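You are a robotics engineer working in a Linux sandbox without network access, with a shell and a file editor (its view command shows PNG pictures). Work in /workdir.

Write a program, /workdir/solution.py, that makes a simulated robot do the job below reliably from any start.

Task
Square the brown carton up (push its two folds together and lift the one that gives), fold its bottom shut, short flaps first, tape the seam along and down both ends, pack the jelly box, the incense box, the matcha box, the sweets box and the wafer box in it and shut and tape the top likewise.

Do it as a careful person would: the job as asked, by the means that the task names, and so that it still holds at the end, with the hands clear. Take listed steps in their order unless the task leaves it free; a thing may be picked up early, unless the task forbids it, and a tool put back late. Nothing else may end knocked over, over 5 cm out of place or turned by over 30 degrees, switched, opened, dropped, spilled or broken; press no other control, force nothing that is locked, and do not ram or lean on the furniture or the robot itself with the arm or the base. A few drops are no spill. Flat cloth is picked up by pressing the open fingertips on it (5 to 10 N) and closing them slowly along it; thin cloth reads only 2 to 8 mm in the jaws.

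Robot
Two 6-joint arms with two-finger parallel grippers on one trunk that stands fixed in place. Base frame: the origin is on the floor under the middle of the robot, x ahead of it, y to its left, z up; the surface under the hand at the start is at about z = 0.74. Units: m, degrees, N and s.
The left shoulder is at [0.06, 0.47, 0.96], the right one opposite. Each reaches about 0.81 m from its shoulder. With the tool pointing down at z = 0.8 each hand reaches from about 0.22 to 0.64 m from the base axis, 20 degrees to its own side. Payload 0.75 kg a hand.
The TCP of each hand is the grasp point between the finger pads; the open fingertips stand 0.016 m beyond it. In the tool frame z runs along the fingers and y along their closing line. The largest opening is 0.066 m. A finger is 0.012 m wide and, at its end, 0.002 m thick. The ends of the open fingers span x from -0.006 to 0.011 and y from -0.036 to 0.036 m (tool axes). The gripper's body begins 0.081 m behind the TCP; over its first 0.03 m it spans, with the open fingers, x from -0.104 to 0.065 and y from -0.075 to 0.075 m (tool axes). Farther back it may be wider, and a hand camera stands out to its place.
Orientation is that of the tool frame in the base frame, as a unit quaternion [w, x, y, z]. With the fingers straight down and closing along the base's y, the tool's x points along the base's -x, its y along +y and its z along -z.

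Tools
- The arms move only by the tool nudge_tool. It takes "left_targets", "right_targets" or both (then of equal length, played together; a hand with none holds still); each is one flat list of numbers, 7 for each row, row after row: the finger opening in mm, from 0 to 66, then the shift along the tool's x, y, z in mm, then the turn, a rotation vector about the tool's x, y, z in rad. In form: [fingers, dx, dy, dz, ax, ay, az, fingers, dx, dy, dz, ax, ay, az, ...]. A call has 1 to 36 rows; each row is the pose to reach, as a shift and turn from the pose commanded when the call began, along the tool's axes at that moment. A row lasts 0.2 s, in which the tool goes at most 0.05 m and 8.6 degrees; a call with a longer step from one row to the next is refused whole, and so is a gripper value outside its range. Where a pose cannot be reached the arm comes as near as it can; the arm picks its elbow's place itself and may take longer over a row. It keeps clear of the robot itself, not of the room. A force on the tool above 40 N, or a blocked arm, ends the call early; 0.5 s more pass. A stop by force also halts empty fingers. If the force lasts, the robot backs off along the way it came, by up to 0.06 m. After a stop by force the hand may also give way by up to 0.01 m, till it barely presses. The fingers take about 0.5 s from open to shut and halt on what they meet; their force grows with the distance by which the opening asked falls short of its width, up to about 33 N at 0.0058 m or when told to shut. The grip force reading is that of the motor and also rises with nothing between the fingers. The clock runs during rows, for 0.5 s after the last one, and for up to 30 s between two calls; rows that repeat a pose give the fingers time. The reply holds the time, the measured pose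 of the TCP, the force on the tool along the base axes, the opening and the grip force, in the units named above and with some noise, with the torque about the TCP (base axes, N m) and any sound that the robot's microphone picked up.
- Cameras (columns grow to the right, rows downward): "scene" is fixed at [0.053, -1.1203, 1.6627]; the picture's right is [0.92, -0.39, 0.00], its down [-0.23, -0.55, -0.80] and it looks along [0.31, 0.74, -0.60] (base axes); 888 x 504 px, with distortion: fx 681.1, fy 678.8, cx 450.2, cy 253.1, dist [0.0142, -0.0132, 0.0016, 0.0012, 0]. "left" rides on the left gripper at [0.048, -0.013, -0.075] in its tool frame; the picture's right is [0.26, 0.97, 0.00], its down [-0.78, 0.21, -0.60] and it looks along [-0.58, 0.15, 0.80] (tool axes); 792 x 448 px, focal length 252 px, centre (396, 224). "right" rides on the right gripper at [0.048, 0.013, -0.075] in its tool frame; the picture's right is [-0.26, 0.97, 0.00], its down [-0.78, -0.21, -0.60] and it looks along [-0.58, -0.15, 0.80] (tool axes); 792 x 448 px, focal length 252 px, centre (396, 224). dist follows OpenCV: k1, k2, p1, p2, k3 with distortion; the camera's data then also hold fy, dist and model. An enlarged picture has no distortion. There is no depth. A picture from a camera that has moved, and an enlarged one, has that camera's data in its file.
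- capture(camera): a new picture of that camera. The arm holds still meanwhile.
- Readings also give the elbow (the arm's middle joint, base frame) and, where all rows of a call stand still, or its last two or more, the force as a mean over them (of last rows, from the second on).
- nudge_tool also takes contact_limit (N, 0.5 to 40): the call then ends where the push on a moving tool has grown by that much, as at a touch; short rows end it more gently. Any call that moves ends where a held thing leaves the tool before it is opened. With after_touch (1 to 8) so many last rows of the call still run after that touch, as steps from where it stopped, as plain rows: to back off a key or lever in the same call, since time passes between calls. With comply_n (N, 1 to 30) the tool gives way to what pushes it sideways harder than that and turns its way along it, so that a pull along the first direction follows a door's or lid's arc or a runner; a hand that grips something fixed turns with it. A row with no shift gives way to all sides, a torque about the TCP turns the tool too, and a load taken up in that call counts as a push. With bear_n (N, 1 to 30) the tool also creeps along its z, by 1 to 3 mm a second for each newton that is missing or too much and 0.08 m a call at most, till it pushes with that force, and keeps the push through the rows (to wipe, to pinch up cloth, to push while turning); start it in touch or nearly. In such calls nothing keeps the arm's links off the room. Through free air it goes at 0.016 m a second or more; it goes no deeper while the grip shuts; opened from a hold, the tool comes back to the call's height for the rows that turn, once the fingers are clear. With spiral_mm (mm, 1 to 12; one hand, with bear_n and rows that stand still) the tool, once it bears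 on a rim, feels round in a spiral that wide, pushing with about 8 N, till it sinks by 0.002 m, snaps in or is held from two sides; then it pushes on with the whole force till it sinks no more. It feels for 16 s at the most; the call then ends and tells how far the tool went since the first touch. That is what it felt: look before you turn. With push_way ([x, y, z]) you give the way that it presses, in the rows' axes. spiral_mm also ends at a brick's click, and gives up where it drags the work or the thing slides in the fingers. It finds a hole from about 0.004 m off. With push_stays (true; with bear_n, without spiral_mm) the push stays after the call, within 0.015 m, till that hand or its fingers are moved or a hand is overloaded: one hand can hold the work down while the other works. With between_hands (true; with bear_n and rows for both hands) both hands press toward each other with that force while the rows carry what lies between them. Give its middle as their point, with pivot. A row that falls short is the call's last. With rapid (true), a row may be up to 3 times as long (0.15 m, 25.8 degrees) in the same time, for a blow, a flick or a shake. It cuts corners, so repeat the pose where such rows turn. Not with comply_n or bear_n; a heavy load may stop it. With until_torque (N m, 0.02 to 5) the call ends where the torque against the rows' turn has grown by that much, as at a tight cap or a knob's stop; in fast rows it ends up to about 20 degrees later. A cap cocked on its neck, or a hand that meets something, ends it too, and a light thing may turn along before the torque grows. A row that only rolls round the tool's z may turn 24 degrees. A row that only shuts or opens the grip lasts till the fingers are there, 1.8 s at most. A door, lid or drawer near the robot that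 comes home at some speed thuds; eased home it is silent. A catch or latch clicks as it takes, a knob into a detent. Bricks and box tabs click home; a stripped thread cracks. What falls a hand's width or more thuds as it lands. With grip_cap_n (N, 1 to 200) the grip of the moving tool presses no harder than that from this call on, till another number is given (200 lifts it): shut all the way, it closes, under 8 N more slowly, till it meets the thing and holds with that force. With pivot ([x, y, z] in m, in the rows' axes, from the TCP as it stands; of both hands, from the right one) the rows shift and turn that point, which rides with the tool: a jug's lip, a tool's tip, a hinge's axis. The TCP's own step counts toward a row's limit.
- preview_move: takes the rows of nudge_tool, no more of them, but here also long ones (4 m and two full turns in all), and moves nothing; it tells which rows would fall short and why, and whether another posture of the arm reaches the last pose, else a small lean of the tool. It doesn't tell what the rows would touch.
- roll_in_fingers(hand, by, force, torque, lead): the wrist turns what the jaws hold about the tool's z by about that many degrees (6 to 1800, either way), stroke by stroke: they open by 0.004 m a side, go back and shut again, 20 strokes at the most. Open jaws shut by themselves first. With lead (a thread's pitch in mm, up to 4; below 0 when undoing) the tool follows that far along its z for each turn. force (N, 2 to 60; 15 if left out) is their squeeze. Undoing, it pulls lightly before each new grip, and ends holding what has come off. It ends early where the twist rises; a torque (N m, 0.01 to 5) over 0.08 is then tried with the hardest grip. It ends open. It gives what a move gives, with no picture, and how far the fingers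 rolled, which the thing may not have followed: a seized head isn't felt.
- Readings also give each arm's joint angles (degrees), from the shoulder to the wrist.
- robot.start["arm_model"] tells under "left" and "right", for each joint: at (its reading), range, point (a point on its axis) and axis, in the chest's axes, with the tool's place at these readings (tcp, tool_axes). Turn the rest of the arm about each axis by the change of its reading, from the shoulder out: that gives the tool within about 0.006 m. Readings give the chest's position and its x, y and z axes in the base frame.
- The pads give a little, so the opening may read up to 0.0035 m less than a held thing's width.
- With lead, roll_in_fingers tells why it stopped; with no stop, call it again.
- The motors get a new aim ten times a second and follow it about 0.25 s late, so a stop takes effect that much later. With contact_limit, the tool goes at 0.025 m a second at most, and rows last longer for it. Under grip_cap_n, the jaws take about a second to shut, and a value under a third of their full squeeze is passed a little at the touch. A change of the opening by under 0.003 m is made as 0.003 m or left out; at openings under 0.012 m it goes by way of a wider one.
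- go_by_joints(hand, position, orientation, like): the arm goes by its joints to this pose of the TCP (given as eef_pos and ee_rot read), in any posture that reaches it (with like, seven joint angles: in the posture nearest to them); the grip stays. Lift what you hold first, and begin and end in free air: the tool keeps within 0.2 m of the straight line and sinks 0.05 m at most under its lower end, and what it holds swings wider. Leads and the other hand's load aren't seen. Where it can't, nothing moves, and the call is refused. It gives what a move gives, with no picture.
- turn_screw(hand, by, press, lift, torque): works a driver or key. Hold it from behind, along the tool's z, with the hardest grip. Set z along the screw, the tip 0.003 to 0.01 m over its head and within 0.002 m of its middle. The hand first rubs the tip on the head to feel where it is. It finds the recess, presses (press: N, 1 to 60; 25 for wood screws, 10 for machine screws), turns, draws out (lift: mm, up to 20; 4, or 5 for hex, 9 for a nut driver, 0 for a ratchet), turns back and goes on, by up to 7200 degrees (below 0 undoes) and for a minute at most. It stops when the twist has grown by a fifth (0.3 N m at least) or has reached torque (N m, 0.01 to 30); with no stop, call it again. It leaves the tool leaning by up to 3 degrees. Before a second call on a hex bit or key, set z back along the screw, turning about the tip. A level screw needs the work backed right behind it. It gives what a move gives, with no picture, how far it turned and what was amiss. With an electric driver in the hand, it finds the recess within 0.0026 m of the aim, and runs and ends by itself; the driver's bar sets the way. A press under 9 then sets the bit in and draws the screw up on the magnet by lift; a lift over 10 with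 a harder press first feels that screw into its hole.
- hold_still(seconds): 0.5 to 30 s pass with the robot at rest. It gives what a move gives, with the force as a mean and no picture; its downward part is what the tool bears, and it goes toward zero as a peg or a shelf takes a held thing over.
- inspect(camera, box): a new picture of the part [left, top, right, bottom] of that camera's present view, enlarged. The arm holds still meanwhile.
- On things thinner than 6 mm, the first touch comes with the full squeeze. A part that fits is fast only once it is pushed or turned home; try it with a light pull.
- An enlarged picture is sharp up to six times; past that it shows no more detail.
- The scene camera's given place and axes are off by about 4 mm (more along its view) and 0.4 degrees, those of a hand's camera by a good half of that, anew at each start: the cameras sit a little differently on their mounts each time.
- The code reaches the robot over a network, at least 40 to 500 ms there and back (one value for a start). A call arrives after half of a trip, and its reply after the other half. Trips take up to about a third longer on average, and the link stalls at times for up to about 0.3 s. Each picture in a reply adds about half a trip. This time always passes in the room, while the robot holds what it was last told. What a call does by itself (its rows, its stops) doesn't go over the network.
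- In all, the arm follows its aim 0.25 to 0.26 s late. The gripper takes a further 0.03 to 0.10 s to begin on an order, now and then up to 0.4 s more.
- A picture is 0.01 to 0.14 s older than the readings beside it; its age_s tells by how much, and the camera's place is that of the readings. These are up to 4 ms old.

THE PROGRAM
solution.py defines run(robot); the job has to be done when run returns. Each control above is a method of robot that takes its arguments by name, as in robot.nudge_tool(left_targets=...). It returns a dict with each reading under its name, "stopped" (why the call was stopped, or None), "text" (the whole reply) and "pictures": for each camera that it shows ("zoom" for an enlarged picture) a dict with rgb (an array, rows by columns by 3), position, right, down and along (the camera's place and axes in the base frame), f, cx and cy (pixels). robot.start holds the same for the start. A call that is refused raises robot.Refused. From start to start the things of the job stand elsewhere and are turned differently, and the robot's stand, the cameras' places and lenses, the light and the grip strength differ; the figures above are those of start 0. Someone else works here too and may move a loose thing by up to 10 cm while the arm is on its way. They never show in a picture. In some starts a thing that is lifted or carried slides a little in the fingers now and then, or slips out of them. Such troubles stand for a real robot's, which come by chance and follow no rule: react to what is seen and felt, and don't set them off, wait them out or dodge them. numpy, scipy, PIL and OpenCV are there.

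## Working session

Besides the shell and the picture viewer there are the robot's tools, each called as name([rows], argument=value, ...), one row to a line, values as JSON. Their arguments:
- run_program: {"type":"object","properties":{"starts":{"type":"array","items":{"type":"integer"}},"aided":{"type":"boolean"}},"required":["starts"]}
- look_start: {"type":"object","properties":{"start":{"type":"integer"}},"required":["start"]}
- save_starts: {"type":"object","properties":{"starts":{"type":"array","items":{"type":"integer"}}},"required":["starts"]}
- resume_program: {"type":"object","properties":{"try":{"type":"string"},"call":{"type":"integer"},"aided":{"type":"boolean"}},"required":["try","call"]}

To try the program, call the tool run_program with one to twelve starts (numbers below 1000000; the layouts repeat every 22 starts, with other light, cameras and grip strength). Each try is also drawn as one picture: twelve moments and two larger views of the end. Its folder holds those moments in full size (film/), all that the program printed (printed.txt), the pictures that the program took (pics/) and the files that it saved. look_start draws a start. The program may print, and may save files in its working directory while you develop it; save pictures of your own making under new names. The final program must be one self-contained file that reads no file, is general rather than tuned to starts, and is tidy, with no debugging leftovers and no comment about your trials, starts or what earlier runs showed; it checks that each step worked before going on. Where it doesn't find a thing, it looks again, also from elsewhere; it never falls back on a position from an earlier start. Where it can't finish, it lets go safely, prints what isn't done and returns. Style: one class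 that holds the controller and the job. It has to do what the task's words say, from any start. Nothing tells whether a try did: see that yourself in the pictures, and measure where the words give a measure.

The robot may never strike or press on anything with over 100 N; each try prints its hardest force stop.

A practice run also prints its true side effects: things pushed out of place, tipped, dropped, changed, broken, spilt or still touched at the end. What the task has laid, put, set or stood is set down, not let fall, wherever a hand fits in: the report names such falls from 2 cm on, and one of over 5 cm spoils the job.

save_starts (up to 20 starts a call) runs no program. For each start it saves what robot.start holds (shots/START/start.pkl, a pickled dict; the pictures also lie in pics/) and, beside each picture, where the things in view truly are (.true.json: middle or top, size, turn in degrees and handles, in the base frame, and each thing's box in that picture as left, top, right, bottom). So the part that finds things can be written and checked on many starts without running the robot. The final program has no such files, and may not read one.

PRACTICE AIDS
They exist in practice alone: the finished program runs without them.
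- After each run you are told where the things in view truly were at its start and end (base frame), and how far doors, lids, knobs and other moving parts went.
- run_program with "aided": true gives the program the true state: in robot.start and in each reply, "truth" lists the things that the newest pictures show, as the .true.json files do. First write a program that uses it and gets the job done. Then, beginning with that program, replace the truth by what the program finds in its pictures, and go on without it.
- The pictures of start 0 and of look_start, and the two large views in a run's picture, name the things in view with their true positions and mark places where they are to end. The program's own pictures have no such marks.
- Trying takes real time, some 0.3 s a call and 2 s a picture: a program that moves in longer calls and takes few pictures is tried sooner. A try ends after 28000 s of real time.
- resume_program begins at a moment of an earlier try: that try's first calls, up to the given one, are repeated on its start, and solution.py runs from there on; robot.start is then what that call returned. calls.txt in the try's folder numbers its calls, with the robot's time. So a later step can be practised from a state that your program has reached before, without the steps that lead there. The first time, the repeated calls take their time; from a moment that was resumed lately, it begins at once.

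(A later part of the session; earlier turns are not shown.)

```bash
cd /workdir && cat src/a_geometry.py
```

```text
"""Square up a carton, shut and tape its bottom, pack five boxes, shut and tape its top.

Lengths are in metres and angles in degrees. A pose is a 4 x 4 matrix in the base frame.
"""
import collections
import contextlib
import functools
import heapq
import itertools
import math
import re
from types import SimpleNamespace

import cv2
import numpy as np
from scipy.ndimage import gaussian_filter1d
from scipy.optimize import least_squares
from scipy.spatial import cKDTree
from scipy.spatial.transform import Rotation

X, Y, Z = np.eye(3)
TABLE = 0.74


# ---------------------------------------------------------------- geometry

def vec(*values):
    return np.array(values, float)


def norm(v):
    return math.sqrt(np.dot(v, v))


def unit(v):
    return v / norm(v)


def cross(a, b):
    return vec(a[1] * b[2] - a[2] * b[1], a[2] * b[0] - a[0] * b[2], a[0] * b[1] - a[1] * b[0])


def sin(angle):
    return math.sin(math.radians(angle))


def cos(angle):
    return math.cos(math.radians(angle))


def wrap(angle, period=360):
    return (angle + period / 2) % period - period / 2


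def heading(angle):
    return vec(cos(angle), sin(angle), 0)


def bearing(v):
    return math.degrees(math.atan2(v[1], v[0]))


def spin(rotation_vector):
    return cv2.Rodrigues(np.radians(rotation_vector))[0]


def spin_of(rotation):
    return np.degrees(cv2.Rodrigues(np.ascontiguousarray(rotation))[0].ravel())


def about_y(angle):
    c, s = cos(angle), sin(angle)
    return np.array([[c, 0, s], [0, 1, 0], [-s, 0, c]])


def about_z(angle):
    c, s = cos(angle), sin(angle)
    return np.array([[c, -s, 0], [s, c, 0], [0, 0, 1]])


def axes(z, x):
    """The rotation with this z axis whose x axis is nearest to the given one."""
    z = unit(z)
    x = unit(x - z * (x @ z))
    return np.array([x, cross(z, x), z]).T


def leaning(side, tilt):
    """Fingers down, with the hand tilted toward the level direction on which its camera is."""
    return axes(-Z * cos(tilt) - side * sin(tilt), side * cos(tilt) - Z * sin(tilt))


def pose(position, rotation=np.eye(3)):
    result = np.eye(4)
    result[:3, :3], result[:3, 3] = rotation, position
    return result


def level(x, y, yaw, z=TABLE):
    return pose((x, y, z), about_z(yaw))


def inverse(frame):
    return pose(-frame[:3, 3] @ frame[:3, :3], frame[:3, :3].T)


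def apply(frame, points):
    return points @ frame[:3, :3].T + frame[:3, 3]


def shifted(frame, shift):
    return pose(frame[:3, 3] + shift, frame[:3, :3])


def tips_at(point, rotation, beyond=0.014):
    """The tool pose that has the finger tips at this point."""
    return pose(point - rotation[:, 2] * beyond, rotation)


def offset(a, b):
    """The shift and the turn from pose a to pose b, along the axes of a."""
    return (b[:3, 3] - a[:3, 3]) @ a[:3, :3], spin_of(a[:3, :3].T @ b[:3, :3])


def between(a, b, count):
    """So many evenly spaced poses after a, ending with b."""
    shift, turn = offset(a, b)
    return [a @ pose(shift * k / count, spin(turn * k / count)) for k in range(1, count + 1)]


def steps(a, b, shift_step, turn_step):
    shift, turn = offset(a, b)
    return max(1, math.ceil(max(norm(shift) / shift_step, norm(turn) / turn_step) - 1e-6))


def filled(way):
    """The way with poses put in, so that they lie close together."""
    return way[:1] + [tool for a, b in zip(way, way[1:])
                      for tool in between(a, b, steps(a, b, 0.02, 7))]


# ---------------------------------------------------------------- the arms

HANDS = ('left', 'right')
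OTHER = {'left': 'right', 'right': 'left'}
SIDE = {'left': -1, 'right': 1}
SHOULDER = {'left': vec(0.06, 0.47, 0.96), 'right': vec(0.06, -0.47, 0.96)}
UPPER_ARM, FOREARM, HAND_LENGTH = vec(0.0596, 0, 0.3), 0.3, 0.1998
LOWER_LIMITS = vec(-175, -104, 2, -178, -105, -178)
UPPER_LIMITS = vec(175, 70, 178, 178, 126, 178)
JOINT_FRICTION = vec(0.13, 0.8, 0.38, 0.12, 0.18, 0.2)
HOME = vec(0, -25, 115, 0, 85, 0)
ASIDE = vec(70, -25, 115, 0, 85, 0)
WIDE = 0.066
HAND_POINTS = np.array([(x, side * y, z) for side in (1, -1) for x, y, z in (
    (0, 36, 16), (-104, 26, -95), (-104, 26, -130), (22, 75, -78), (-22, 75, -110), (65, 27, -80),
    (-35, 35, -220), (35, 35, -220))]) / 1000


def links(hand, joints):
    """The frames of the upper arm, the forearm and the tool."""
    side = SIDE[hand]
    upper = about_z(side * joints[0]) @ about_y(joints[1])
    fore = upper @ about_y(joints[2])
    tool = fore @ about_z(side * joints[3]) @ about_y(joints[4]) @ about_z(side * joints[5])
    elbow = SHOULDER[hand] + upper @ UPPER_ARM
    tcp = elbow + fore[:, 2] * FOREARM + tool[:, 2] * HAND_LENGTH
    return pose(SHOULDER[hand], upper), pose(elbow, fore), pose(tcp, tool)


def solve(hand, tool):
    """Both postures of the wrist for a tool pose, or none if it is too far away."""
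    side, upper = SIDE[hand], norm(UPPER_ARM)
    wrist = tool[:3, 3] - tool[:3, 2] * HAND_LENGTH - SHOULDER[hand]
    c = (wrist @ wrist - upper ** 2 - FOREARM ** 2) / (2 * upper * FOREARM)
    if abs(c) > 1:
        return []
    bend, crank = math.degrees(math.acos(c)), bearing(UPPER_ARM[::-2])
    waist = bearing(wrist)
    shoulder = (bearing((wrist[2], norm(wrist[:2]))) - crank
                - bearing((upper + FOREARM * c, FOREARM * sin(bend))))
    m = (about_z(waist) @ about_y(shoulder + bend + crank)).T @ tool[:3, :3]
    roll, pitch = bearing(m[:2, 2]), bearing((m[2, 2], norm(m[:2, 2])))
    twist = bearing((-m[2, 0], m[2, 1]))
    return [vec(side * waist, shoulder, bend + crank, wrap(side * roll + half), sign * pitch,
                wrap(side * twist + half)) for sign, half in ((1, 0), (-1, 180))]


def slack(hand, joints):
    """How far a posture is from the joints' ends and the robot's body; 2 mm count as a degree."""
    x, y, z = apply(links(hand, joints)[2], HAND_POINTS).T
    radius = np.hypot(x - SHOULDER[hand][0], y - SHOULDER[hand][1])
    room = min(np.max([x - 0.18, z - 0.842, np.abs(y) - 0.66], axis=0).min(),
               np.maximum(radius - 0.12, z - 1.0).min(), radius[-4:].mean() - 0.13)
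    return min((joints - LOWER_LIMITS).min(), (UPPER_LIMITS - joints).min(), joints[2] - 25,
               172 - joints[2], room * 500)


def sag(hand, joints):
    """How far each joint gives under the arm's own weight."""
    upper, fore, tool = (frame[:3, :3] for frame in links(hand, joints))
    side, weight = SIDE[hand], tool[:, 2] - 0.17 * tool[:, 0]
    loads = ((upper[:, 1], 0.2 * weight + 0.65 * fore[:, 2] + 0.95 * upper @ unit(UPPER_ARM)),
             (upper[:, 1], 0.1 * weight + 0.38 * fore[:, 2]),
             (side * fore[:, 2], 0.43 * weight),
             (fore @ about_z(side * joints[3])[:, 1], 0.22 * weight),
             (side * tool[:, 2], 0.3 * weight))
    return vec(0, *(cross(lever, -Z) @ axis for axis, lever in loads))


def lattice(near, far, counts):
    """Points that fill the solid between two rectangles (z, x0, x1, y0, y1), given in mm."""
    layers = np.linspace(near, far, counts[2]) / 1000
    return np.array([(x, y, z) for z, x0, x1, y0, y1 in layers
                     for x in np.linspace(x0, x1, counts[0])
                     for y in np.linspace(y0, y1, counts[1])])


@functools.lru_cache(None)
def hand_hulls(hand, opening):
    """The convex pieces of a hand in its tool frame: fingers, rail, bracket, camera, wrist."""
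    gap, camera = opening * 500, 13 * SIDE[hand]
    finger = lattice((16, -3, 9, gap, gap + 2.5), (-58, -29, 29, gap + 7, gap + 33), (2, 2, 8))
    root = lattice((-58, -29, 29, gap + 7, gap + 33), (-80, -29, 29, gap + 7, gap + 41), (2, 2, 2))
    return [finger, finger * (1, -1, 1), root, root * (1, -1, 1),
            lattice((-78, -22, 22, -75, 75), (-110, -22, 22, -75, 75), (2, 7, 2)),
            lattice((-95, -104, -20, -26, 26), (-130, -104, -20, -26, 26), (4, 2, 2)),
            lattice((-72, 42, 65, camera - 14, camera + 14), (-110, 20, 65, -27, 27), (2, 2, 2)),
            lattice((-110, -35, 35, -35, 35), (-220, -35, 35, -35, 35), (2, 2, 4))]


UPPER_ARM_HULL = lattice((0, -35, 35, -45, 45), (330, -35, 90, -45, 45), (2, 2, 8))
FOREARM_HULL = lattice((0, -35, 35, -45, 45), (300, -30, 30, -35, 35), (2, 2, 8))


# ---------------------------------------------------------------- the things
# A shape is a list of parts. A part is a block, or a disc if it is round, around its pose.

def part(frame, size, colour=None, round_=False):
    return SimpleNamespace(pose=frame, size=tuple(size), colour=colour, round=round_)


def placed(frame, shape):
    return [part(frame @ p.pose, p.size, p.colour, p.round) for p in shape]


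def outline_points(shape, count=2):
    grid = np.array(list(itertools.product(np.linspace(-0.5, 0.5, count), repeat=3)))
    return np.concatenate([apply(p.pose, grid * p.size) for p in shape])


def envelope(frame, shape):
    """The smallest block along the axes of the frame that holds the shape."""
    points = apply(inverse(frame), outline_points(shape))
    low, high = points.min(0), points.max(0)
    return part(frame @ pose((low + high) / 2), high - low)


def distance(points, shape):
    """How far the nearest of the points is outside the shape."""
    return min((float((np.abs(apply(inverse(p.pose), points)) - np.divide(p.size, 2)).max(1).min())
                for p in shape), default=1.0)


LENGTH, WIDTH, BOARD, FLAP = 0.22, 0.15, 0.0035, 0.076
LONG_HINGE, SHORT_HINGE = 0.0505, 0.0465
FLAT, FOLDED = 2.0, 35.0
CORNERS = (FLAT, 20, 35, 50, 65, 80, 90, 100)
ON_FLAPS, UPRIGHT = TABLE + LONG_HINGE + FLAP, TABLE + 0.0525
BENCH = {ON_FLAPS: vec(0.36, -0.04, -90), UPRIGHT: vec(0.353, -0.002, -90)}
FLAPS = ('near', 'right', 'far', 'left')
FLAP_STATES = ((0, 75, 0, 75), (52, 88, 52, 88), (0, 0, 0, 0), (88, 88, 88, 88))


def carton_shape(corner=90.0, flaps=(0,) * 8):
    """The carton around its middle: x along it, z toward the first four flaps.

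    The walls go round from the one at -y; corner is the angle between the first two.
    A flap's angle is 0 when it goes straight on from its wall and 90 when it is shut.
    """
    slant = heading(corner) * WIDTH / 2
    folds = [a * X * LENGTH / 2 + b * slant for a, b in ((-1, -1), (1, -1), (1, 1), (-1, 1))]
    walls, lids = [], [[], []]
    for k in range(4):
        start, end = folds[k], folds[(k + 1) % 4]
        along, length = unit(end - start), norm(end - start)
        inward, hinge = cross(Z, along), SHORT_HINGE if k % 2 else LONG_HINGE
        middle = (start + end) / 2
        walls.append(part(pose(middle - inward * BOARD / 2, axes(inward, along)),
                          (length, 2 * hinge, BOARD), 'carton'))
        for end_index, up in enumerate((Z, -Z)):
            angle = flaps[4 * end_index + k]
            out, face = up * cos(angle) + inward * sin(angle), inward * cos(angle) - up * sin(angle)
            centre = middle + up * hinge + out * FLAP / 2 - face * BOARD / 2
            lids[end_index].append(part(pose(centre, axes(face, along)),
                                        (length - 0.007, FLAP, BOARD), 'carton'))
    return walls + lids[0] + lids[1]


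def lying(x, y, yaw, corner):
    """The carton's frame when it lies on its first wall, whose middle is at x, y."""
    slant = heading(corner) * WIDTH / 2
    return level(x, y, yaw) @ pose((slant[0], 0, slant[1] + BOARD), axes(-Y, X))


def lying_carton(values):
    """The lying carton for x, y, yaw and, unless it is flat, its corner angle."""
    corner = values[3] if len(values) > 3 else FLAT
    return placed(lying(*values[:3], corner), carton_shape(corner))


def standing_carton(height, values):
    """The standing carton for x, y, yaw, its corner angle and the angles of its upper flaps."""
    lower = (0 if height == ON_FLAPS else 90,) * 4
    return placed(level(*values[:3], height), carton_shape(values[3], (*values[4:], *lower)))


BOXES = {'jelly': (0.110, 0.042, 0.032), 'incense': (0.100, 0.038, 0.028),
         'matcha': (0.075, 0.050, 0.038), 'sweets': (0.070, 0.048, 0.032),
         'wafer': (0.085, 0.050, 0.036)}
SLOTS = {name: vec(0.298 + 0.068 * k, 0.21, 90)
         for k, name in enumerate(('sweets', 'jelly', 'matcha', 'incense', 'wafer'))}

# For each box, how far along the carton it ends up, and how high above the floor.
PACKING = {'wafer': (-0.085, 0), 'matcha': (0.085, 0), 'jelly': (0.027, 0), 'incense': (-0.027, 0),
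           'sweets': (0, 0.031)}
FLOOR = TABLE + 0.0085


def box_shape(name, size):
    """A box around its middle, with its label round the middle of its length."""
    return [part(pose(X * size[0] * place), (size[0] * share, *size[1:]), colour) for
            place, share, colour in ((0, 0.62, 'label'), (-0.405, 0.19, name), (0.405, 0.19, name))]


def lying_box(name, size, values, base=TABLE):
    return placed(level(*values, base + size[2] / 2), box_shape(name, size))


# The tape gun around the middle of its handle: x toward its nose, y toward its roll.
GUN_HEIGHT = 0.029
ROLLER = vec(0.235, -0.034, 0)
GUN = [part(pose((0.001, 0, 0)), (0.122, 0.02, 0.029), 'red'),
       part(pose((0.1296, 0.026, 0)), (0.107, 0.107, 0.05), 'tape', True),
       part(pose((0.1296, 0.026, 0)), (0.071, 0.071, 0.051), 'red', True)]
GUN_GRIP = pose((0.035, 0, -0.004), axes(X * cos(44) - Z * sin(44), Z))
GUN_IN_HAND = vec(-0.016, 0, -0.032, 37.5)
GUN_NOSE = [part(pose((0.2, -0.025, 0)), (0.095, 0.045, 0.056))]


# Where the roller is sent, in mm along the seam and above it, and how far the gun's nose dips.
# The path lies inside the carton by as much as the arm has to give to press the tape on.
TAPE_PATH = {
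    'approach': ((150, 35, 75), (135, -50, 85)),
    'start': ((125, -50, 85), (87, -50, 85), (87, -30, 85)),
    'first end': ((87, -5, 85), (90, 5, 85), (98, 13, 85), (100, 23, 83), (92, 16, 81), (88, 2, 79),
                  (30, -2, 72)),
    'seam': ((-40, -8, 50), (-95, -14, 24), (-110, -18, 20), (-123, -16, 18)),
    'second end': ((-134, -3, 18), (-112, -1, 18), (-103, -3, 18), (-102, -30, 22)),
    'finish': ((-102, -52, 25),),
    'leave': ((-135, -55, 25), (-175, -45, 35), (-175, 50, 45), (-100, 125, 45))}


def lying_gun(values):
    return placed(level(*values, TABLE + GUN_HEIGHT), GUN)


def held_gun(values):
    """The gun's frame in the tool's, for x, y, z and its pitch."""
    return pose(values[:3], about_y(values[3]) @ axes(X, Z))


def standing_card(values):
    """The instruction card, which leans back from its foot at x, y."""
    return [part(level(*values) @ pose((0, 0, 0), about_y(30)) @ pose((0.01, 0, 0.152)),
                 (0.02, 0.42, 0.304), 'label')]
```

```bash
cd /workdir && cat src/b_control.py
```

```text
class Packer:
    """The controller of both arms and their cameras, and the job."""

    def __init__(self, robot):
        self.robot = robot
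        self.reply = robot.start
        self.random = np.random.default_rng(0)
        self.things, self.boxes = {}, {}
        self.flats, self.gauge = [], []
        self.lying = self.standing = self.carton = self.height = None
        self.seen, self.taped, self.one_strip, self.sounds = False, False, False, []
        self.gun, self.gun_home, self.gun_out = None, None, False
        self.gun_in_hand = held_gun(GUN_IN_HAND)
        self.scene_error = np.eye(4)
        self.tints = {camera: np.zeros((0, 2)) for camera in HANDS + ('scene',)}
        self.arms = {}
        for hand in HANDS:
            joints, camera = self.read_joints(hand), robot.start['pictures'][hand]
            self.arms[hand] = SimpleNamespace(
                joints=joints, rub=np.zeros(6), command=self.read_tool(hand), exact=False,
                opening=WIDE, load=[], origin=None, errors=np.zeros(18),
                mount=inverse(self.read_tool(hand)) @ camera_frame(camera))

    # ------------------------------------------------------------ readings and kinematics

    def read_joints(self, hand):
        return np.delete(vec(*self.reply[hand + '_joint angles']), 2)

    def read_tool(self, hand):
        rotation = Rotation.from_quat(np.roll(self.reply[hand + '_ee_rot'], -1)).as_matrix()
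        return pose(self.reply[hand + '_eef_pos'], rotation)

    def read_opening(self, hand):
        return self.reply[hand + '_opening']

    @staticmethod
    def base_error(hand, errors):
        return pose(SHOULDER[hand] + errors[9:12], spin(errors[6:9])) @ pose(-SHOULDER[hand])

    def true_tool(self, hand, joints, errors=None):
        """Where the tool truly is when the joints read like this."""
        errors = self.arms[hand].errors if errors is None else errors
        return self.base_error(hand, errors) @ links(hand, joints + errors[:6])[2]

    def aim(self, hand):
        return self.true_tool(hand, self.arms[hand].joints)

    def tool(self, hand):
        joints = self.read_joints(hand)
        return self.true_tool(hand, joints) @ inverse(links(hand, joints)[2]) @ self.read_tool(hand)

    def postures(self, hand, tool):
        errors = self.arms[hand].errors
        return [joints - errors[:6]
                for joints in solve(hand, inverse(self.base_error(hand, errors)) @ tool)]

    def trace(self, hand, joints, poses):
        """The postures that follow the poses from this one on, or None where there is a break."""
        path, least = [], min(slack(hand, joints) - 0.5, 0)
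        for tool in poses:
            options = self.postures(hand, tool)
            if not options:
                return None
            nearest = min(options, key=lambda option: np.abs(option - joints).max())
            if np.abs(nearest - joints).max() > 70 or slack(hand, nearest) < least:
                return None
            joints = nearest
            path.append(joints)
        return path

    def entry(self, hand, way):
        """The slack along a way of poses and the posture in which it is best begun."""
        options = []
        for joints in self.postures(hand, way[0]):
            path = self.trace(hand, joints, filled(way))
            if path:
                least = min(min(slack(hand, q), abs(q[4])) for q in path)
                travel = np.abs(joints - self.arms[hand].joints).max()
                options.append((min(least, 12) - travel / 60, least, joints))
        return max(options, key=lambda option: option[0])[1:] if options else (-1, None)

    # ------------------------------------------------------------ motion

    def call(self, control, **arguments):
        try:
            reply = getattr(self.robot, control)(**arguments)
        except self.robot.Refused as refusal:
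            raise RuntimeError(f'{control} was refused: {refusal}') from refusal
        if 'left_eef_pos' in reply:
            self.reply = reply
        for heard in re.findall(r'heard: (.*)', reply['text']):
            self.sounds += heard.split(', ')
        return reply

    def wait(self, seconds):
        self.call('hold_still', seconds=seconds)

    @staticmethod
    def command_for(hand, joints, rub):
        """The posture to ask for, so that the soft joints come to rest in the given one."""
        return joints - sag(hand, joints) + rub * JOINT_FRICTION

    def lose_track(self, hand):
        """After a stop the robot holds the measured pose instead of the one asked for."""
        arm = self.arms[hand]
        arm.joints, arm.command, arm.exact = self.read_joints(hand), self.read_tool(hand), False

    def jump(self, hand, joints):
        """Go to a posture by the joints, which also ties the commanded pose down again."""
        arm = self.arms[hand]
        rub = np.clip(arm.rub + (joints - arm.joints) / 0.15, -1, 1)
        asked = self.command_for(hand, joints, rub)
        command = links(hand, asked)[2]
        reply = self.call('go_by_joints', hand=hand, position=command[:3, 3].tolist(),
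                          orientation=np.roll(Rotation.from_matrix(command[:3, :3]).as_quat(),
                                              1).tolist(),
                          like=np.insert(asked, 2, 0).tolist())
        if reply['stopped']:
            self.lose_track(hand)
            raise RuntimeError(f'the {hand} arm was stopped: {reply["stopped"]}')
        arm.joints, arm.rub, arm.command, arm.exact = joints, rub, command, True

    def play(self, paths, **options):
        """Run through equally long lists of postures, a row of 0.2 s for each."""
        last = {hand: (self.arms[hand].joints, self.arms[hand].command) for hand in paths}
        rubs = {hand: self.arms[hand].rub for hand in paths}
        begin, rows = {hand: last[hand][1] for hand in paths}, []
        for postures in zip(*paths.values()):
            commands = {}
            for hand, joints in zip(paths, postures):
                rubs[hand] = np.clip(rubs[hand] + (joints - last[hand][0]) / 0.15, -1, 1)
                commands[hand] = links(hand, self.command_for(hand, joints, rubs[hand]))[2]
            count = max(steps(last[hand][1], commands[hand], 0.048, 8.3) for hand in paths)
            rows += zip(*(between(last[hand][1], commands[hand], count) for hand in paths))
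            last = {hand: (joints, commands[hand]) for hand, joints in zip(paths, postures)}
        while rows:
            done = self.send(begin, rows[:36], options)
            begin, rows = dict(zip(paths, rows[done - 1])), rows[done:]
        for hand in paths:
            arm = self.arms[hand]
            (arm.joints, arm.command), arm.rub = last[hand], rubs[hand]

    def send(self, begin, rows, options):
        """Send rows of poses for the hands that are commanded to begin, and tell how many ran."""
        targets = {hand + '_targets': [
            float(value) for shift, turn in (offset(begin[hand], tool) for tool in poses)
            for value in (self.arms[hand].opening * 1000, *shift * 1000, *np.radians(turn))]
            for hand, poses in zip(begin, zip(*rows))}
        reply = self.call('nudge_tool', **targets, **options)
        if not reply['stopped'] and 'out of reach' not in reply['text']:
            return len(rows)
        short = re.search(r'row (\d+):[^;]*; short by ([\d.]+) m and ([\d.]+) deg', reply['text'])
        if reply['stopped'] or not short or float(short[2]) > 0.006 or float(short[3]) > 5:
            for hand in begin:
                self.lose_track(hand)
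            raise RuntimeError(f'a move was cut short: {reply["stopped"] or "out of reach"}')
        for hand in begin:
            self.arms[hand].exact = False
        return min(int(short[1]), len(rows), key=lambda count: sum(
            steps(tool, self.read_tool(hand), 0.002, 1) for hand, tool in zip(begin, rows[count - 1])))

    def follow(self, ways, speed=0.12, turn=30, hold=0, **options):
        """Move the hands together in straight lines through their lists of poses."""
        ways = {hand: [self.aim(hand)] + list(way) for hand, way in ways.items()}
        counts = np.max([[steps(a, b, speed * 0.2, turn * 0.2) for a, b in zip(way, way[1:])]
                         for way in ways.values()], axis=0)
        paths = {}
        for hand, way in ways.items():
            poses = [tool for a, b, count in zip(way, way[1:], counts)
                     for tool in between(a, b, count)]
            path = self.trace(hand, self.arms[hand].joints, poses)
            if path is None:
                raise RuntimeError(f'the {hand} hand cannot reach {way[-1][:3, 3].round(3)}')
            paths[hand] = path + path[-1:] * hold
        self.play(paths, **options)

    def move(self, hand, *way, **options):
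        self.follow({hand: way}, **options)

    def shift(self, hand, by, **options):
        self.move(hand, shifted(self.aim(hand), by), **options)

    def grip(self, hand, opening, **options):
        self.arms[hand].opening = opening
        self.play({hand: [self.arms[hand].joints] * 3}, **options)
        return self.read_opening(hand)

    # ------------------------------------------------------------ ways through free air

    def hulls(self, hand, joints, opening):
        upper, fore, _ = links(hand, joints)
        tool = self.true_tool(hand, joints)
        return ([apply(upper, UPPER_ARM_HULL), apply(fore, FOREARM_HULL)]
                + [apply(tool, hull) for hull in hand_hulls(hand, round(opening, 3))])

    def arm_points(self, hand, joints, opening=None):
        arm = self.arms[hand]
        load = placed(self.true_tool(hand, joints), arm.load)
        return np.concatenate(self.hulls(hand, joints, arm.opening if opening is None else opening)
                              + [outline_points([p], 4) for p in load])

    def obstacles(self, *ignored):
        return [p for name, shape in self.things.items() if name not in ignored for p in shape]

    def room_for(self, hand, opening=None, ignored=(), alone=False):
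        """A function that tells how much room the arm has in a posture."""
        other = cKDTree(self.arm_points(OTHER[hand], HOME if alone else self.arms[OTHER[hand]].joints))
        obstacles = self.obstacles(*ignored)

        def room(joints):
            points = self.arm_points(hand, joints, opening)
            return min(points[:, 2].min() - TABLE, distance(points, obstacles),
                       other.query(points, distance_upper_bound=0.1)[0].min() - 0.025,
                       slack(hand, joints) / 250)
        return room

    def is_open(self, hand, way, opening, ignored=(), least=0.002):
        """Whether the hand can follow the way with room to spare, once the other is at home."""
        if not all(self.postures(hand, tool) for tool in way):
            return False
        spare, joints = self.entry(hand, way)
        room = self.room_for(hand, opening, ignored, alone=True)
        return spare > 1 and all(room(q) >= least
                                 for q in reversed(self.trace(hand, joints, filled(way))))

    def joint_line(self, hand, a, b):
        """Postures from a to b, close enough for one row each."""
        count = math.ceil(max(np.abs(b - a)[3:].max() / 8, np.abs(b - a)[:3].sum() / 6, 1))
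        return list(np.linspace(a, b, count + 1)[1:])

    def route(self, hand, goal):
        """The corners of a short way to the goal posture that touches nothing."""
        start, room = self.arms[hand].joints, self.room_for(hand)
        ends = [(self.true_tool(hand, joints), room(joints)) for joints in (start, goal)]

        def is_free(joints):
            place = self.true_tool(hand, joints)[:3, 3]
            return room(joints) >= min(0.02, *(has - 0.003 + 0.15 * norm(place - tool[:3, 3])
                                               for tool, has in ends))

        nodes = [start, goal]
        for joints, (tool, _) in zip((start, goal), ends):
            inward = unit((SHOULDER[hand] - tool[:3, 3]) * (1, 1, 0))
            for by in (0.06 * Z, 0.14 * Z, 0.1 * Z + 0.08 * inward, 0.22 * Z + 0.15 * inward,
                       -0.08 * tool[:3, 2]):
                nodes += self.trace(hand, joints, [shifted(tool, by)]) or []
            nodes += [np.r_[joints[0], HOME[1:3], joints[3:]], np.r_[HOME[:3], joints[3:]]]
        nodes += [start + (goal - start) * self.random.uniform()
                  + self.random.normal((0, -20, 0, 0, 0, 0), 20) for _ in range(25)]
        nodes[2:] = [joints for joints in nodes[2:] if abs(joints[4]) > 12]
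        queue, reached = [(0.0, 0.0, (0,))], set()
        weights = vec(1, 1, 1, 0.5, 0.6, 0.3)
        while queue:
            _, cost, trail = heapq.heappop(queue)
            here = nodes[trail[-1]]
            if trail[-1] in reached or len(trail) > 1 and not all(
                    map(is_free, reversed(self.joint_line(hand, nodes[trail[-2]], here)))):
                continue
            if trail[-1] == 1:
                return [nodes[k] for k in trail]
            reached.add(trail[-1])
            for k in set(range(len(nodes))) - reached:
                further = cost + norm((nodes[k] - here) * weights) + 5
                heapq.heappush(queue, (further + norm((goal - nodes[k]) * weights), further,
                                       trail + (k,)))
        raise RuntimeError(f'there is no free way for the {hand} arm')

    def travel(self, hand, goal, opening=None):
        """Go through free air to a posture, by another way if the robot balks at the first."""
        arm = self.arms[hand]
        arm.opening = arm.opening if opening is None else opening
        try:
            self.run_route(hand, self.route(hand, goal))
        except RuntimeError:
            if self.reply['stopped']:
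                raise
            for posture in (np.r_[HOME[:3], arm.joints[3:]], np.r_[HOME[:3], goal[3:]], goal):
                self.run_route(hand, self.route(hand, posture))
        if not arm.load and abs(self.read_opening(hand) - arm.opening) > 0.004:
            self.grip(hand, arm.opening)

    def run_route(self, hand, corners):
        self.play({hand: [joints for a, b in zip(corners, corners[1:])
                          for joints in self.joint_line(hand, a, b)] + corners[-1:]})
        if np.abs(self.read_joints(hand) - corners[-1]).max() > 8:
            self.lose_track(hand)
            self.jump(hand, corners[-1])
        elif not self.arms[hand].exact:
            with contextlib.suppress(RuntimeError):
                self.jump(hand, corners[-1])

    def enter(self, ways, opening=None):
        """Bring each hand to the first pose of its way, in a posture that can follow the way."""
        postures = {hand: self.entry(hand, way)[1] for hand, way in ways.items()}
        for hand, joints in postures.items():
            if joints is None:
                raise RuntimeError(f'the way from {ways[hand][0][:3, 3].round(3)} is out of '
                                   f'reach for the {hand} hand')
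        for hand, joints in postures.items():
            self.travel(hand, joints, opening)

    def go_home(self, *hands, posture=HOME):
        for hand in hands:
            if np.abs(self.arms[hand].joints - posture).max() > 1:
                self.travel(hand, posture)

    def withdraw(self, hand):
        """Take a hand back and up, away from what it may touch."""
        tool = self.aim(hand)
        back, inward = -tool[:3, 2], unit((SHOULDER[hand] - tool[:3, 3]) * (1, 1, 0))
        for by in (0.08 * unit(back + Z), 0.08 * unit(back + Z + inward), 0.05 * Z, 0.04 * back):
            if self.trace(hand, self.arms[hand].joints, between(tool, shifted(tool, by), 4)):
                return self.shift(hand, by, speed=0.08)
        return None

    def set_down(self, hand):
        """Bring what a hand holds back to where it was taken, or else straight down."""
        arm = self.arms[hand]
        try:
            if steps(self.aim(hand), arm.origin, 0.015, 10) > 1:
                self.enter({hand: [shifted(arm.origin, 0.05 * Z), arm.origin]})
            self.move(hand, arm.origin, speed=0.06, hold=1)
        except RuntimeError:
            lowest = outline_points(placed(self.aim(hand), arm.load))[:, 2].min()
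            with contextlib.suppress(RuntimeError):
                self.shift(hand, min(TABLE - lowest, 0) * Z, speed=0.025, contact_limit=12)

    def let_go(self, hand):
        """Open the fingers, once what they hold has been set down."""
        arm = self.arms[hand]
        if arm.load and self.read_opening(hand) > 0.01:
            self.set_down(hand)
        arm.load = []
        self.grip(hand, min(self.read_opening(hand) + 0.016, WIDE), grip_cap_n=200)

    def recover(self, trouble):
        """Let go of all but the tape gun, and take both hands away from the work."""
        print('Trouble:', trouble)
        for hand in HANDS:
            with contextlib.suppress(RuntimeError):
                if hand == 'left' or not self.has_gun():
                    self.let_go(hand)
        for hand in HANDS:
            with contextlib.suppress(RuntimeError):
                if self.room_for(hand)(self.arms[hand].joints) < 0.015:
                    self.withdraw(hand)

    # ------------------------------------------------------------ cameras

    def true_camera(self, hand, joints, given, errors=None):
        """Where a hand's camera truly is, from the place that the robot gives for it."""
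        errors = self.arms[hand].errors if errors is None else errors
        return (self.true_tool(hand, joints, errors) @ inverse(links(hand, joints)[2]) @ given
                @ pose(errors[15:], spin(errors[12:15])))

    def picture(self, camera):
        """A new picture, with the camera's true place and the arms masked out."""
        shot = self.call('capture', camera=camera)['pictures'][camera]
        view = SimpleNamespace(
            name=camera, given=camera_frame(shot), pose=camera_frame(shot), rgb=shot['rgb'],
            focal=vec(shot['f'], shot.get('fy', shot['f'])), centre=vec(shot['cx'], shot['cy']),
            dist=shot.get('dist'))
        if camera in HANDS:
            view.joints = self.read_joints(camera)
            view.pose = self.true_camera(camera, view.joints, view.given)
        else:
            view.pose = self.scene_error @ view.given
        hulls = []
        for hand in HANDS:
            pieces = self.hulls(hand, self.read_joints(hand), max(self.read_opening(hand), 0))
            hulls += pieces[:6] if hand == camera else pieces
        develop(view, hulls)
        if len(self.tints[camera]) < 4000:
            self.tints[camera] = np.r_[self.tints[camera], table_tints(view, self.obstacles('room'))]
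        view.table = commonest(self.tints[camera])
        return view

    def viewpoints(self, hand, target, way, pitch, reach, spread=1.0, count=60, wide=None):
        """Free postures in which the camera looks at the target, each with its distance from
        the wish to look toward the bearing way, down by pitch and from so far away.
        The picture's width lies about along the bearing wide, if that is given."""
        mount, room, found = self.arms[hand].mount, self.room_for(hand), []
        sight = axes(vec(0, -0.48, 1), X)
        for _ in range(count * 30):
            miss = self.random.normal(0, spread, 3)
            down = np.clip(pitch + 8 * miss[1], 30, 89)
            ray = heading(way + 15 * miss[0]) * cos(down) - Z * sin(down)
            eye = target - ray * reach * (1 + 0.07 * miss[2])
            roll = self.random.uniform(0, 360)
            roll = roll if wide is None else wide + 180 * (roll > 180) + 12 * spread * cos(2 * roll)
            camera = pose(eye, axes(ray, heading(roll)) @ sight.T)
            found += [(norm(miss), joints) for joints in self.postures(hand, camera @ inverse(mount))
                      if abs(joints[4]) > 15 and slack(hand, joints) > 6 and room(joints) > 0.024]
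            if len(found) >= count:
                break
        return found

    def look(self, hand, target, way, pitch, reach, spread=1.0, wide=None):
        """Take a picture of the target with a hand's camera."""
        arm = self.arms[hand]
        options = (self.viewpoints(hand, target, way, pitch, reach, spread, wide=wide)
                   or self.viewpoints(hand, target, way, pitch, reach * 1.3, 3.0))
        if not options:
            raise RuntimeError(f'the {hand} hand finds no place from which to look')
        _, joints = min(options, key=lambda o: o[0] / spread + np.abs(o[1] - arm.joints).max() / 60)
        self.travel(hand, joints, None if arm.load else WIDE)
        return self.picture(hand)

    def overviews(self, *targets):
        """Pictures of the table from ever other places, each hand at home before the next."""
        self.go_home(*HANDS, posture=ASIDE)
        yield self.picture('scene')
        for target in targets:
            for hand in sorted(HANDS, key=lambda hand: norm(target - SHOULDER[hand])):
                self.go_home(OTHER[hand])
                yield self.look(hand, target, bearing(target - SHOULDER[hand]), 60, 0.45, 1.5)
```

```bash
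cd /workdir && cat src/a_vision.py; cat nf2.py; cat solution.py
```

```text
# ---------------------------------------------------------------- pictures

# Hue and warmth against the table, and how far each may be off.
COLOURS = {'carton': (0.095, 0.02, 0.055, 0.25), 'label': (0.11, -0.37, 0.15, 0.2),
           'jelly': (1.0, -0.25, 0.33, 0.3), 'incense': (0.23, -1.1, 0.3, 0.42),
           'matcha': (-0.68, -0.35, 0.33, 0.3), 'sweets': (0.56, -0.16, 0.2, 0.25),
           'wafer': (-0.43, 0.7, 0.22, 0.33), 'red': (0.95, 0.65, 0.4, 0.38),
           'tape': (-0.12, 0.67, 0.17, 0.3)}


def camera_frame(shot):
    return pose(shot['position'], np.array([shot['right'], shot['down'], shot['along']]).T)


def pixels(view, local):
    """Where points, given in the camera's frame, fall in the picture."""
    flat = local[..., :2] / np.maximum(local[..., 2:], 1e-3)
    if view.dist is not None:
        squared = np.minimum((flat * flat).sum(-1, keepdims=True), 1.5)
        flat = flat * (1 + view.dist[0] * squared + view.dist[1] * squared ** 2)
    return flat * view.focal + view.centre


def project(view, points):
    return pixels(view, apply(inverse(view.pose), points))


def sample(image, places):
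    """The image's values at these pixel places, not a number outside of it."""
    flat = places.reshape(-1, 2).astype(np.float32) - 0.5
    grid = np.resize(flat, (len(flat) // 1000 + 1, 1000, 2))
    values = cv2.remap(image, grid, None, cv2.INTER_LINEAR, borderValue=(math.nan,) * 4)
    return values.reshape((-1,) + image.shape[2:])[:len(flat)].reshape(
        places.shape[:-1] + image.shape[2:])


def develop(view, hulls):
    """Add the picture's logarithm and its tint (hue, warmth), blanked where hulls cover it."""
    mask = np.zeros(view.rgb.shape[:2], np.uint8)
    for hull in hulls:
        local = apply(inverse(view.pose), hull)
        local = local[local[:, 2] > 0.008]
        if len(local) > 2:
            corners = np.clip(pixels(view, local), -5000, 5000).astype(np.int32)
            cv2.fillConvexPoly(mask, cv2.convexHull(corners), 1)
    view.log = np.log(view.rgb.astype(np.float32) + 6)
    view.log[cv2.dilate(mask, np.ones((9, 9), np.uint8)) > 0] = math.nan
    view.tint = cv2.GaussianBlur(view.log, (0, 0), 1.0) @ np.float32([[1, 1], [-1.9, 0], [0.9, -1]])
    return view


def table_tints(view, shape):
    """The tints of the places on the table that the shape leaves in view."""
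    spots = lattice((TABLE * 1000, 300, 620, -750, 250), (0,) * 5, (20, 60, 1))
    tints = sample(view.tint, project(view, spots[~hidden(view.pose[:3, 3], spots, shape)]))
    return tints[np.isfinite(tints[:, 0])]


def commonest(tints):
    """The table's tint, which has the lowest hue of all that is large among these."""
    return np.median(tints[np.abs(tints[:, 0] - np.percentile(tints[:, 0], 30)) < 0.04], axis=0)


def likeness(tints, colours):
    """How well each tint, taken against the table's, goes with a row from COLOURS."""
    return np.exp(-0.5 * (((tints - colours[..., :2]) / colours[..., 2:]) ** 2).sum(-1) ** 2)


@functools.lru_cache(None)
def rim(size, round_):
    """Rows of a point on the rim of a face, the way out of the face there and its normal."""
    half, rows = np.divide(size, 2), []
    if round_:
        return np.array([(heading(angle) * half + Z * half, heading(angle), Z)
                         for angle in range(0, 360, 10)])
    for a, b, c in itertools.permutations(range(3)):
        if min(size[b], size[c]) > 0.01:
            normal, out, along = np.eye(3)[[a, b, c]]
            spots = np.linspace(0.004 - half[c], half[c] - 0.004, int(size[c] / 0.008) + 1)
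            rows += [((i * normal + k * out) * half + along * spot, k * out, i * normal)
                     for i in (1, -1) for k in (1, -1) for spot in spots]
    return np.array(rows)


def rims(shape):
    """The rim points of all the parts, with their ways out and their normals."""
    rows = [rim(tuple(np.round(p.size, 4)), p.round) @ p.pose[:3, :3].T for p in shape]
    points = np.concatenate([row[:, 0] + p.pose[:3, 3] for row, p in zip(rows, shape)])
    rows = np.concatenate(rows)
    return points, rows[:, 1], rows[:, 2]


def hidden(eyes, points, shape):
    """Which of the points a part of the shape hides from the eye."""
    covered = np.zeros(len(points), bool)
    for p in shape:
        back, half = inverse(p.pose), np.multiply(p.size, (0.37, 0.37, 0.5) if p.round else 0.5)
        start = apply(back, eyes)
        ray = apply(back, points) - start + 1e-12
        a, b = (-half - start) / ray, (half - start) / ray
        near, far = np.minimum(a, b).max(1), np.maximum(a, b).min(1)
        covered |= (near < far) & (near < 1) & (far > 0)
    return covered


def seen_rims(view, shape, others):
    """The numbers of the rim points that show as an edge in the view."""
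    points, outs, normals = rims(shape)
    eye = view.pose[:3, 3]
    sight = eye - points
    chosen = np.flatnonzero((sight * normals).sum(1) > 0.2 * np.linalg.norm(sight, axis=1))
    points, outs, normals = points[chosen], outs[chosen], normals[chosen]
    beyond = points + 0.002 * outs - 0.0015 * normals
    return chosen[~hidden(eye, points - 0.001 * outs + 0.0005 * normals, shape + others)
                  & ~hidden(beyond + 1e-5, beyond, shape)]


def colour_scores(view, shape, others, motions, margin):
    """For each motion of the shape, how well the picture has its colours and only inside of it."""
    chosen = seen_rims(view, shape, others)
    chosen = chosen[::len(chosen) // 160 + 1]
    points, outs, _ = (rows[chosen] for rows in rims(shape))
    colours = np.concatenate([[COLOURS[p.colour]] * len(rims([p])[0]) for p in shape])[chosen]
    eye, outside = view.pose[:3, 3], points + margin * outs
    free = ~hidden(eye, 3 * outside - 2 * eye, shape)
    points = np.r_[points - min(margin, 0.007) * outs, outside[free]].astype(np.float32)
    colours = np.r_[colours, colours[free]].astype(np.float32)
    signs = np.r_[np.ones(len(free)), -np.ones(free.sum())] / max(len(free), 1)
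    scores = []
    for some in np.array_split((inverse(view.pose) @ motions).astype(np.float32),
                               len(motions) // 1000 + 1):
        local = points @ some[:, :3, :3].transpose(0, 2, 1) + some[:, None, :3, 3]
        like = likeness(sample(view.tint, pixels(view, local)) - view.table, colours)
        scores.append(np.nan_to_num(like - 0.3 * (signs > 0)) @ signs)
    return np.concatenate(scores)


def trace_lines(view):
    """Add maps that tell for twelve directions where a line runs, loosely and closely."""
    x, y = np.meshgrid(*[np.arange(-7, 8, dtype=np.float32)] * 2)
    slopes = []
    for angle in range(0, 180, 15):
        along, across = x * cos(angle) + y * sin(angle), y * cos(angle) - x * sin(angle)
        kernel = across * np.exp(-0.5 * ((along / 3) ** 2 + across ** 2))
        slopes.append(np.linalg.norm(cv2.filter2D(np.nan_to_num(view.log), -1, kernel), axis=2)
                      / (kernel * across).sum())
    blank = cv2.dilate(np.isnan(view.log[..., 0]).astype(np.uint8), np.ones((9, 9))) > 0
    blank[[0, -1]] = blank[:, [0, -1]] = True
    steepest, direction = np.max(slopes, axis=0), np.argmax(slopes, axis=0)
    ridge = cv2.morphologyEx(steepest, cv2.MORPH_TOPHAT, np.ones((7, 7), np.uint8))
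    strength = np.clip((ridge - 0.8 * np.percentile(steepest[~blank], 30) - 0.004) / 0.018, 0, 1)
    strength *= steepest > 0.7 * cv2.dilate(steepest, np.ones((3, 3)))
    view.lines = [np.array([~blank * (cv2.dilate(strength * ((direction - k + 1) % 12 < 3),
                                                 np.ones((size, size))) - 0.35) for k in range(12)])
                  for size in (7, 3)]
    return view


def line_scores(view, shape, others, motions, margin):
    """For each motion of a shape of thin boards, how much of their outlines the picture shows."""
    eye, rows = view.pose[:3, 3], []
    for p in shape:
        half = np.divide(p.size, 2)
        outline = np.array([(side * half * out + spot * along, along)
                            for along, out in ((X, Y), (Y, X)) for side in (1, -1)
                            for spot in np.arange(0.005 - half @ along, half @ along, 0.008)])
        outline = outline @ p.pose[:3, :3].T + (p.pose[:3, 3], 0 * X)
        rest = [other for other in shape + others if other is not p]
        rows.append(outline[~hidden(eye, outline[:, 0] + 0.008 * unit(eye - p.pose[:3, 3]), rest)])
    points, alongs = np.concatenate(rows).astype(np.float32).transpose(1, 0, 2)
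    lines, scores = view.lines[margin < 0.005], []
    for some in np.array_split((inverse(view.pose) @ motions).astype(np.float32),
                               len(motions) // 1000 + 1):
        places, ahead = (pixels(view, ends @ some[:, :3, :3].transpose(0, 2, 1) + some[:, None, :3, 3])
                         for ends in (points, points + 0.002 * alongs))
        right, down = (ahead - places).transpose(2, 0, 1)
        column, row = np.clip(places, 0, np.subtract(lines.shape[:0:-1], 1)).astype(int).transpose(2, 0, 1)
        direction = np.round(np.degrees(np.arctan2(down, right)) / 15).astype(int) % 12
        scores.append((lines[direction, row, column] * np.minimum(np.hypot(right, down), 1)).sum(1))
    return np.concatenate(scores)


def search(model, guess, reach, step, views, others=(), scoring=colour_scores):
    """The best score on a grid of x, y and yaw, the first three of the model's values."""
    xs, ys, yaws = (guess[k] + step[k] * np.arange(-(reach[k] // step[k]), reach[k] // step[k] + 1)
                    for k in range(3))
    places = np.array(list(itertools.product(xs, ys)))
    motions = np.tile(np.eye(4), (len(places), 1, 1))
    motions[:, :2, 3] = places - guess[:2]
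    best = (-math.inf, guess)
    for yaw in yaws:
        shape = model(vec(*guess[:2], yaw, *guess[3:]))
        scores = sum(scoring(view, shape, list(others), motions, max(0.004, 0.7 * step[0]))
                     for view in views)
        if scores.max() > best[0]:
            best = (scores.max(), vec(*places[scores.argmax()], yaw, *guess[3:]))
    return best


def match_edges(view, shape, others, window):
    """For the rim points in view, the first clear edge that a path out of the face crosses."""
    chosen = seen_rims(view, shape, others)
    points, outs, normals = (rows[chosen] for rows in rims(shape))
    places = project(view, points)
    along = project(view, points + 1e-3 * np.cross(normals, outs)) - places
    along /= np.linalg.norm(along, axis=1, keepdims=True) + 1e-9
    across = along[:, ::-1] * (1, -1)
    across *= np.sign(((project(view, points + 1e-3 * outs) - places) * across).sum(1))[:, None]
    scale = view.focal[0] / norm(shape[0].pose[:3, 3] - view.pose[:3, 3])
    half = max(window * scale, 2.0) + 1
    track = np.arange(-half, half + 0.01, 0.5)
    line = places[:, None] + across[:, None] * track[:, None]
    profile = sum(sample(view.log, line + k * along[:, None]) for k in (-1.5, 0, 1.5)) / 3
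    clear = np.isfinite(profile).all((1, 2))
    slope = 2 * np.linalg.norm(
        gaussian_filter1d(np.nan_to_num(profile), 1.0, axis=1, order=1, mode='nearest'), axis=2)
    before, here, after = slope[:, :-2], slope[:, 1:-1], slope[:, 2:]
    peaks = (here > before) & (here >= after) & (here > np.maximum(0.05, 0.3 * slope.max(1))[:, None])
    found = np.flatnonzero(clear & peaks.any(1))
    at = found, peaks[found].argmax(1)
    step = track[at[1] + 1] + 0.25 * (before - after)[at] / (before - 2 * here + after)[at]
    return SimpleNamespace(view=view, chosen=chosen[found], across=across[found], scale=scale,
                           places=places[found] + across[found] * step[:, None], tried=clear.sum())


def misses(match, points):
    return ((project(match.view, points[match.chosen]) - match.places) * match.across).sum(1)


def fit(model, guess, spread, views, others=(), windows=(0.008, 0.005, 0.003, 0.002)):
    """Fit the shape model(values) to the edges in the views, from a guess with this spread.

    Gives the values, their information matrix, and how many rim points were looked at and
    what share of these lie on an edge.
    """
    guess, spread = np.array(guess, float), np.array(spread, float)
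    scaled = np.zeros(len(guess))
    for window in windows:
        shape = model(guess + scaled * spread)
        matches = [match_edges(view, shape, list(others), window) for view in views]

        def residuals(trial):
            points = rims(model(guess + trial * spread))[0]
            return np.concatenate([misses(m, points) / max(window * m.scale / 5, 0.6)
                                   for m in matches] + [trial])
        solution = least_squares(residuals, scaled, loss='cauchy', max_nfev=12)
        scaled = solution.x
    tried, good = sum(m.tried for m in matches), (np.abs(solution.fun[:-len(guess)]) < 2).sum()
    return SimpleNamespace(values=guess + scaled * spread, tried=tried, share=good / max(tried, 1),
                           information=solution.jac.T @ solution.jac / np.outer(spread, spread))


def locate(model, guess, reach, views, others=(), step=0.012):
    """Search by colour, coarsely and finely, and then fit the edges."""
    turn = math.degrees(step / norm(vec(*envelope(np.eye(4), model(0 * guess)).size[:2]))) * 2
    _, guess = search(model, guess, reach, (step, step, turn), views, others)
    score, guess = search(model, guess, (step, step, turn), (0.003, 0.003, turn / 4), views, others)
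    found = fit(model, guess, (0.004, 0.004, 4), views, others, (0.005, 0.003, 0.002))
    found.score = score
    return found


def tape_contrasts(views, carton, points):
    """For each view, how much warmer the carton is at these points than on both sides of them."""
    warmths = [[sample(view.tint, project(view, apply(carton, points + aside * Y)))[:, 1]
                for aside in (0, -0.05, 0.05)] for view in views]
    return np.array([middle - np.fmax(near, far) for middle, near, far in warmths])


def has_tape(views, carton):
    """Whether the views show tape all along the seam."""
    seam = np.array([(along, across, LONG_HINGE + 0.005) for along in np.linspace(-0.095, 0.095, 12)
                     for across in (-0.005, 0.005)])
    contrasts = tape_contrasts(views, carton, seam)
    seen = contrasts[np.isfinite(contrasts)]
    return len(seen) >= len(seam) and np.mean(seen > 0.3) > 0.85


def match_standing(height, expected, reach, views, others):
    """The score and the values of the standing carton, which is within reach of the expected."""
    model, values = functools.partial(standing_carton, height), expected.copy()

    def score(shape, rest):
        return sum(line_scores(view, shape, rest, np.eye(4)[None], 0)[0] for view in views)

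    def support(k, angle):
        shape = model(np.r_[values[:k], angle, values[k + 1:]])
        if k == 3:
            return score(shape, others) - 0.5 * abs(angle - expected[k])
        return score([shape.pop(k)], shape + others) + 9 * math.exp(-((angle - expected[k]) / 12) ** 2)

    for step in ((0.008, 0.008, 4), (0.004, 0.004, 2)):
        values = search(model, values, reach, step, views, others, line_scores)[1]
        values = search(model, values, step, (0.002, 0.002, 1), views, others, line_scores)[1]
        values[3] = max(range(70, 111, 2), key=functools.partial(support, 3))
        taped, reach = has_tape(views, level(*values[:3], height)), step
        for k in (4, 6, 5, 7):
            covered = taped or k % 2 and max(values[4], values[6]) >= FOLDED
            values[k] = 88 if covered else max(range(-46, 97, 2), key=functools.partial(support, k))
    values = fit(model, values, (0.003, 0.003, 1.5, 2) + (0.5 if taped else 3,) * 4, views, others,
                 (0.004, 0.003, 0.002)).values
    return score(model(values), others), values
exec(open('nf.py').read().split("S=[Lab")[0].replace("hand_hulls('left',0.0)","hand_hulls('left',OP)"))
def way(s,lean,flip,th0,along=-.087,last=-12):
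    def rot(a): return spin(-a*X)@leaning(-X,lean)@about_z(flip)
    held=[s.at_flap('near',a,rot(a),.058,BOARD/2,along) for a in np.linspace(th0,50,4)]
    press=[s.at_flap('near',a,rot(t),.058,.006,along) for a,t in((50,25),(62,0),(80,last),(105,last))]
    press=[shifted(p,s.carton[:3,:3]@spin(-t*X)@Y*.017) for p,t in zip(press,(25,0,last,last))]
    return [held[0]@pose(-.07*Z)]+held,press
s=Lab(None,'078_start3:stand')
for height,th0 in((ON_FLAPS,0),(UPRIGHT,-30),(UPRIGHT,-10)):
  s.note_standing(height,vec(*BENCH[height],90,0,70,0,70));qr=s.entry('right',[s.wedge_tool(-.02)])[1];o=[]
  for lean,flip in itertools.product((30,38,45,55,65),(0,)):
    a,b=way(s,lean,flip,th0);e,q=s.entry('left',a+b)
    if q is None: o.append(f'{lean}/{flip}:-');continue
    g=[]
    for OP,n in((0,len(a)),(.034,len(a)),(.034,len(a)+1),(.034,len(a)+2),(.034,len(a)+4)):
        ql=s.trace('left',q,filled((a+b)[:n]))[-1];g.append(gap(s.command_for('left',ql,0),s.command_for('right',qr,0))[0]*1000)
    o.append(f'{lean}/{flip}:e{e:.0f} g{fm(g)}')
  print(*o,sep='  ')
import sys;sys.path.insert(0,'/workdir')
from lab import *
class T(Step):
    chunk=4
    def wedge_short_flaps(s): super().wedge_short_flaps();s.on=1
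    def wedge_tool(s,a,*b):
        if a==.05: s.on=0
        return super().wedge_tool(a,*b)
def run(robot): main(robot,'087_start9:stand','shut',cls=T)
```

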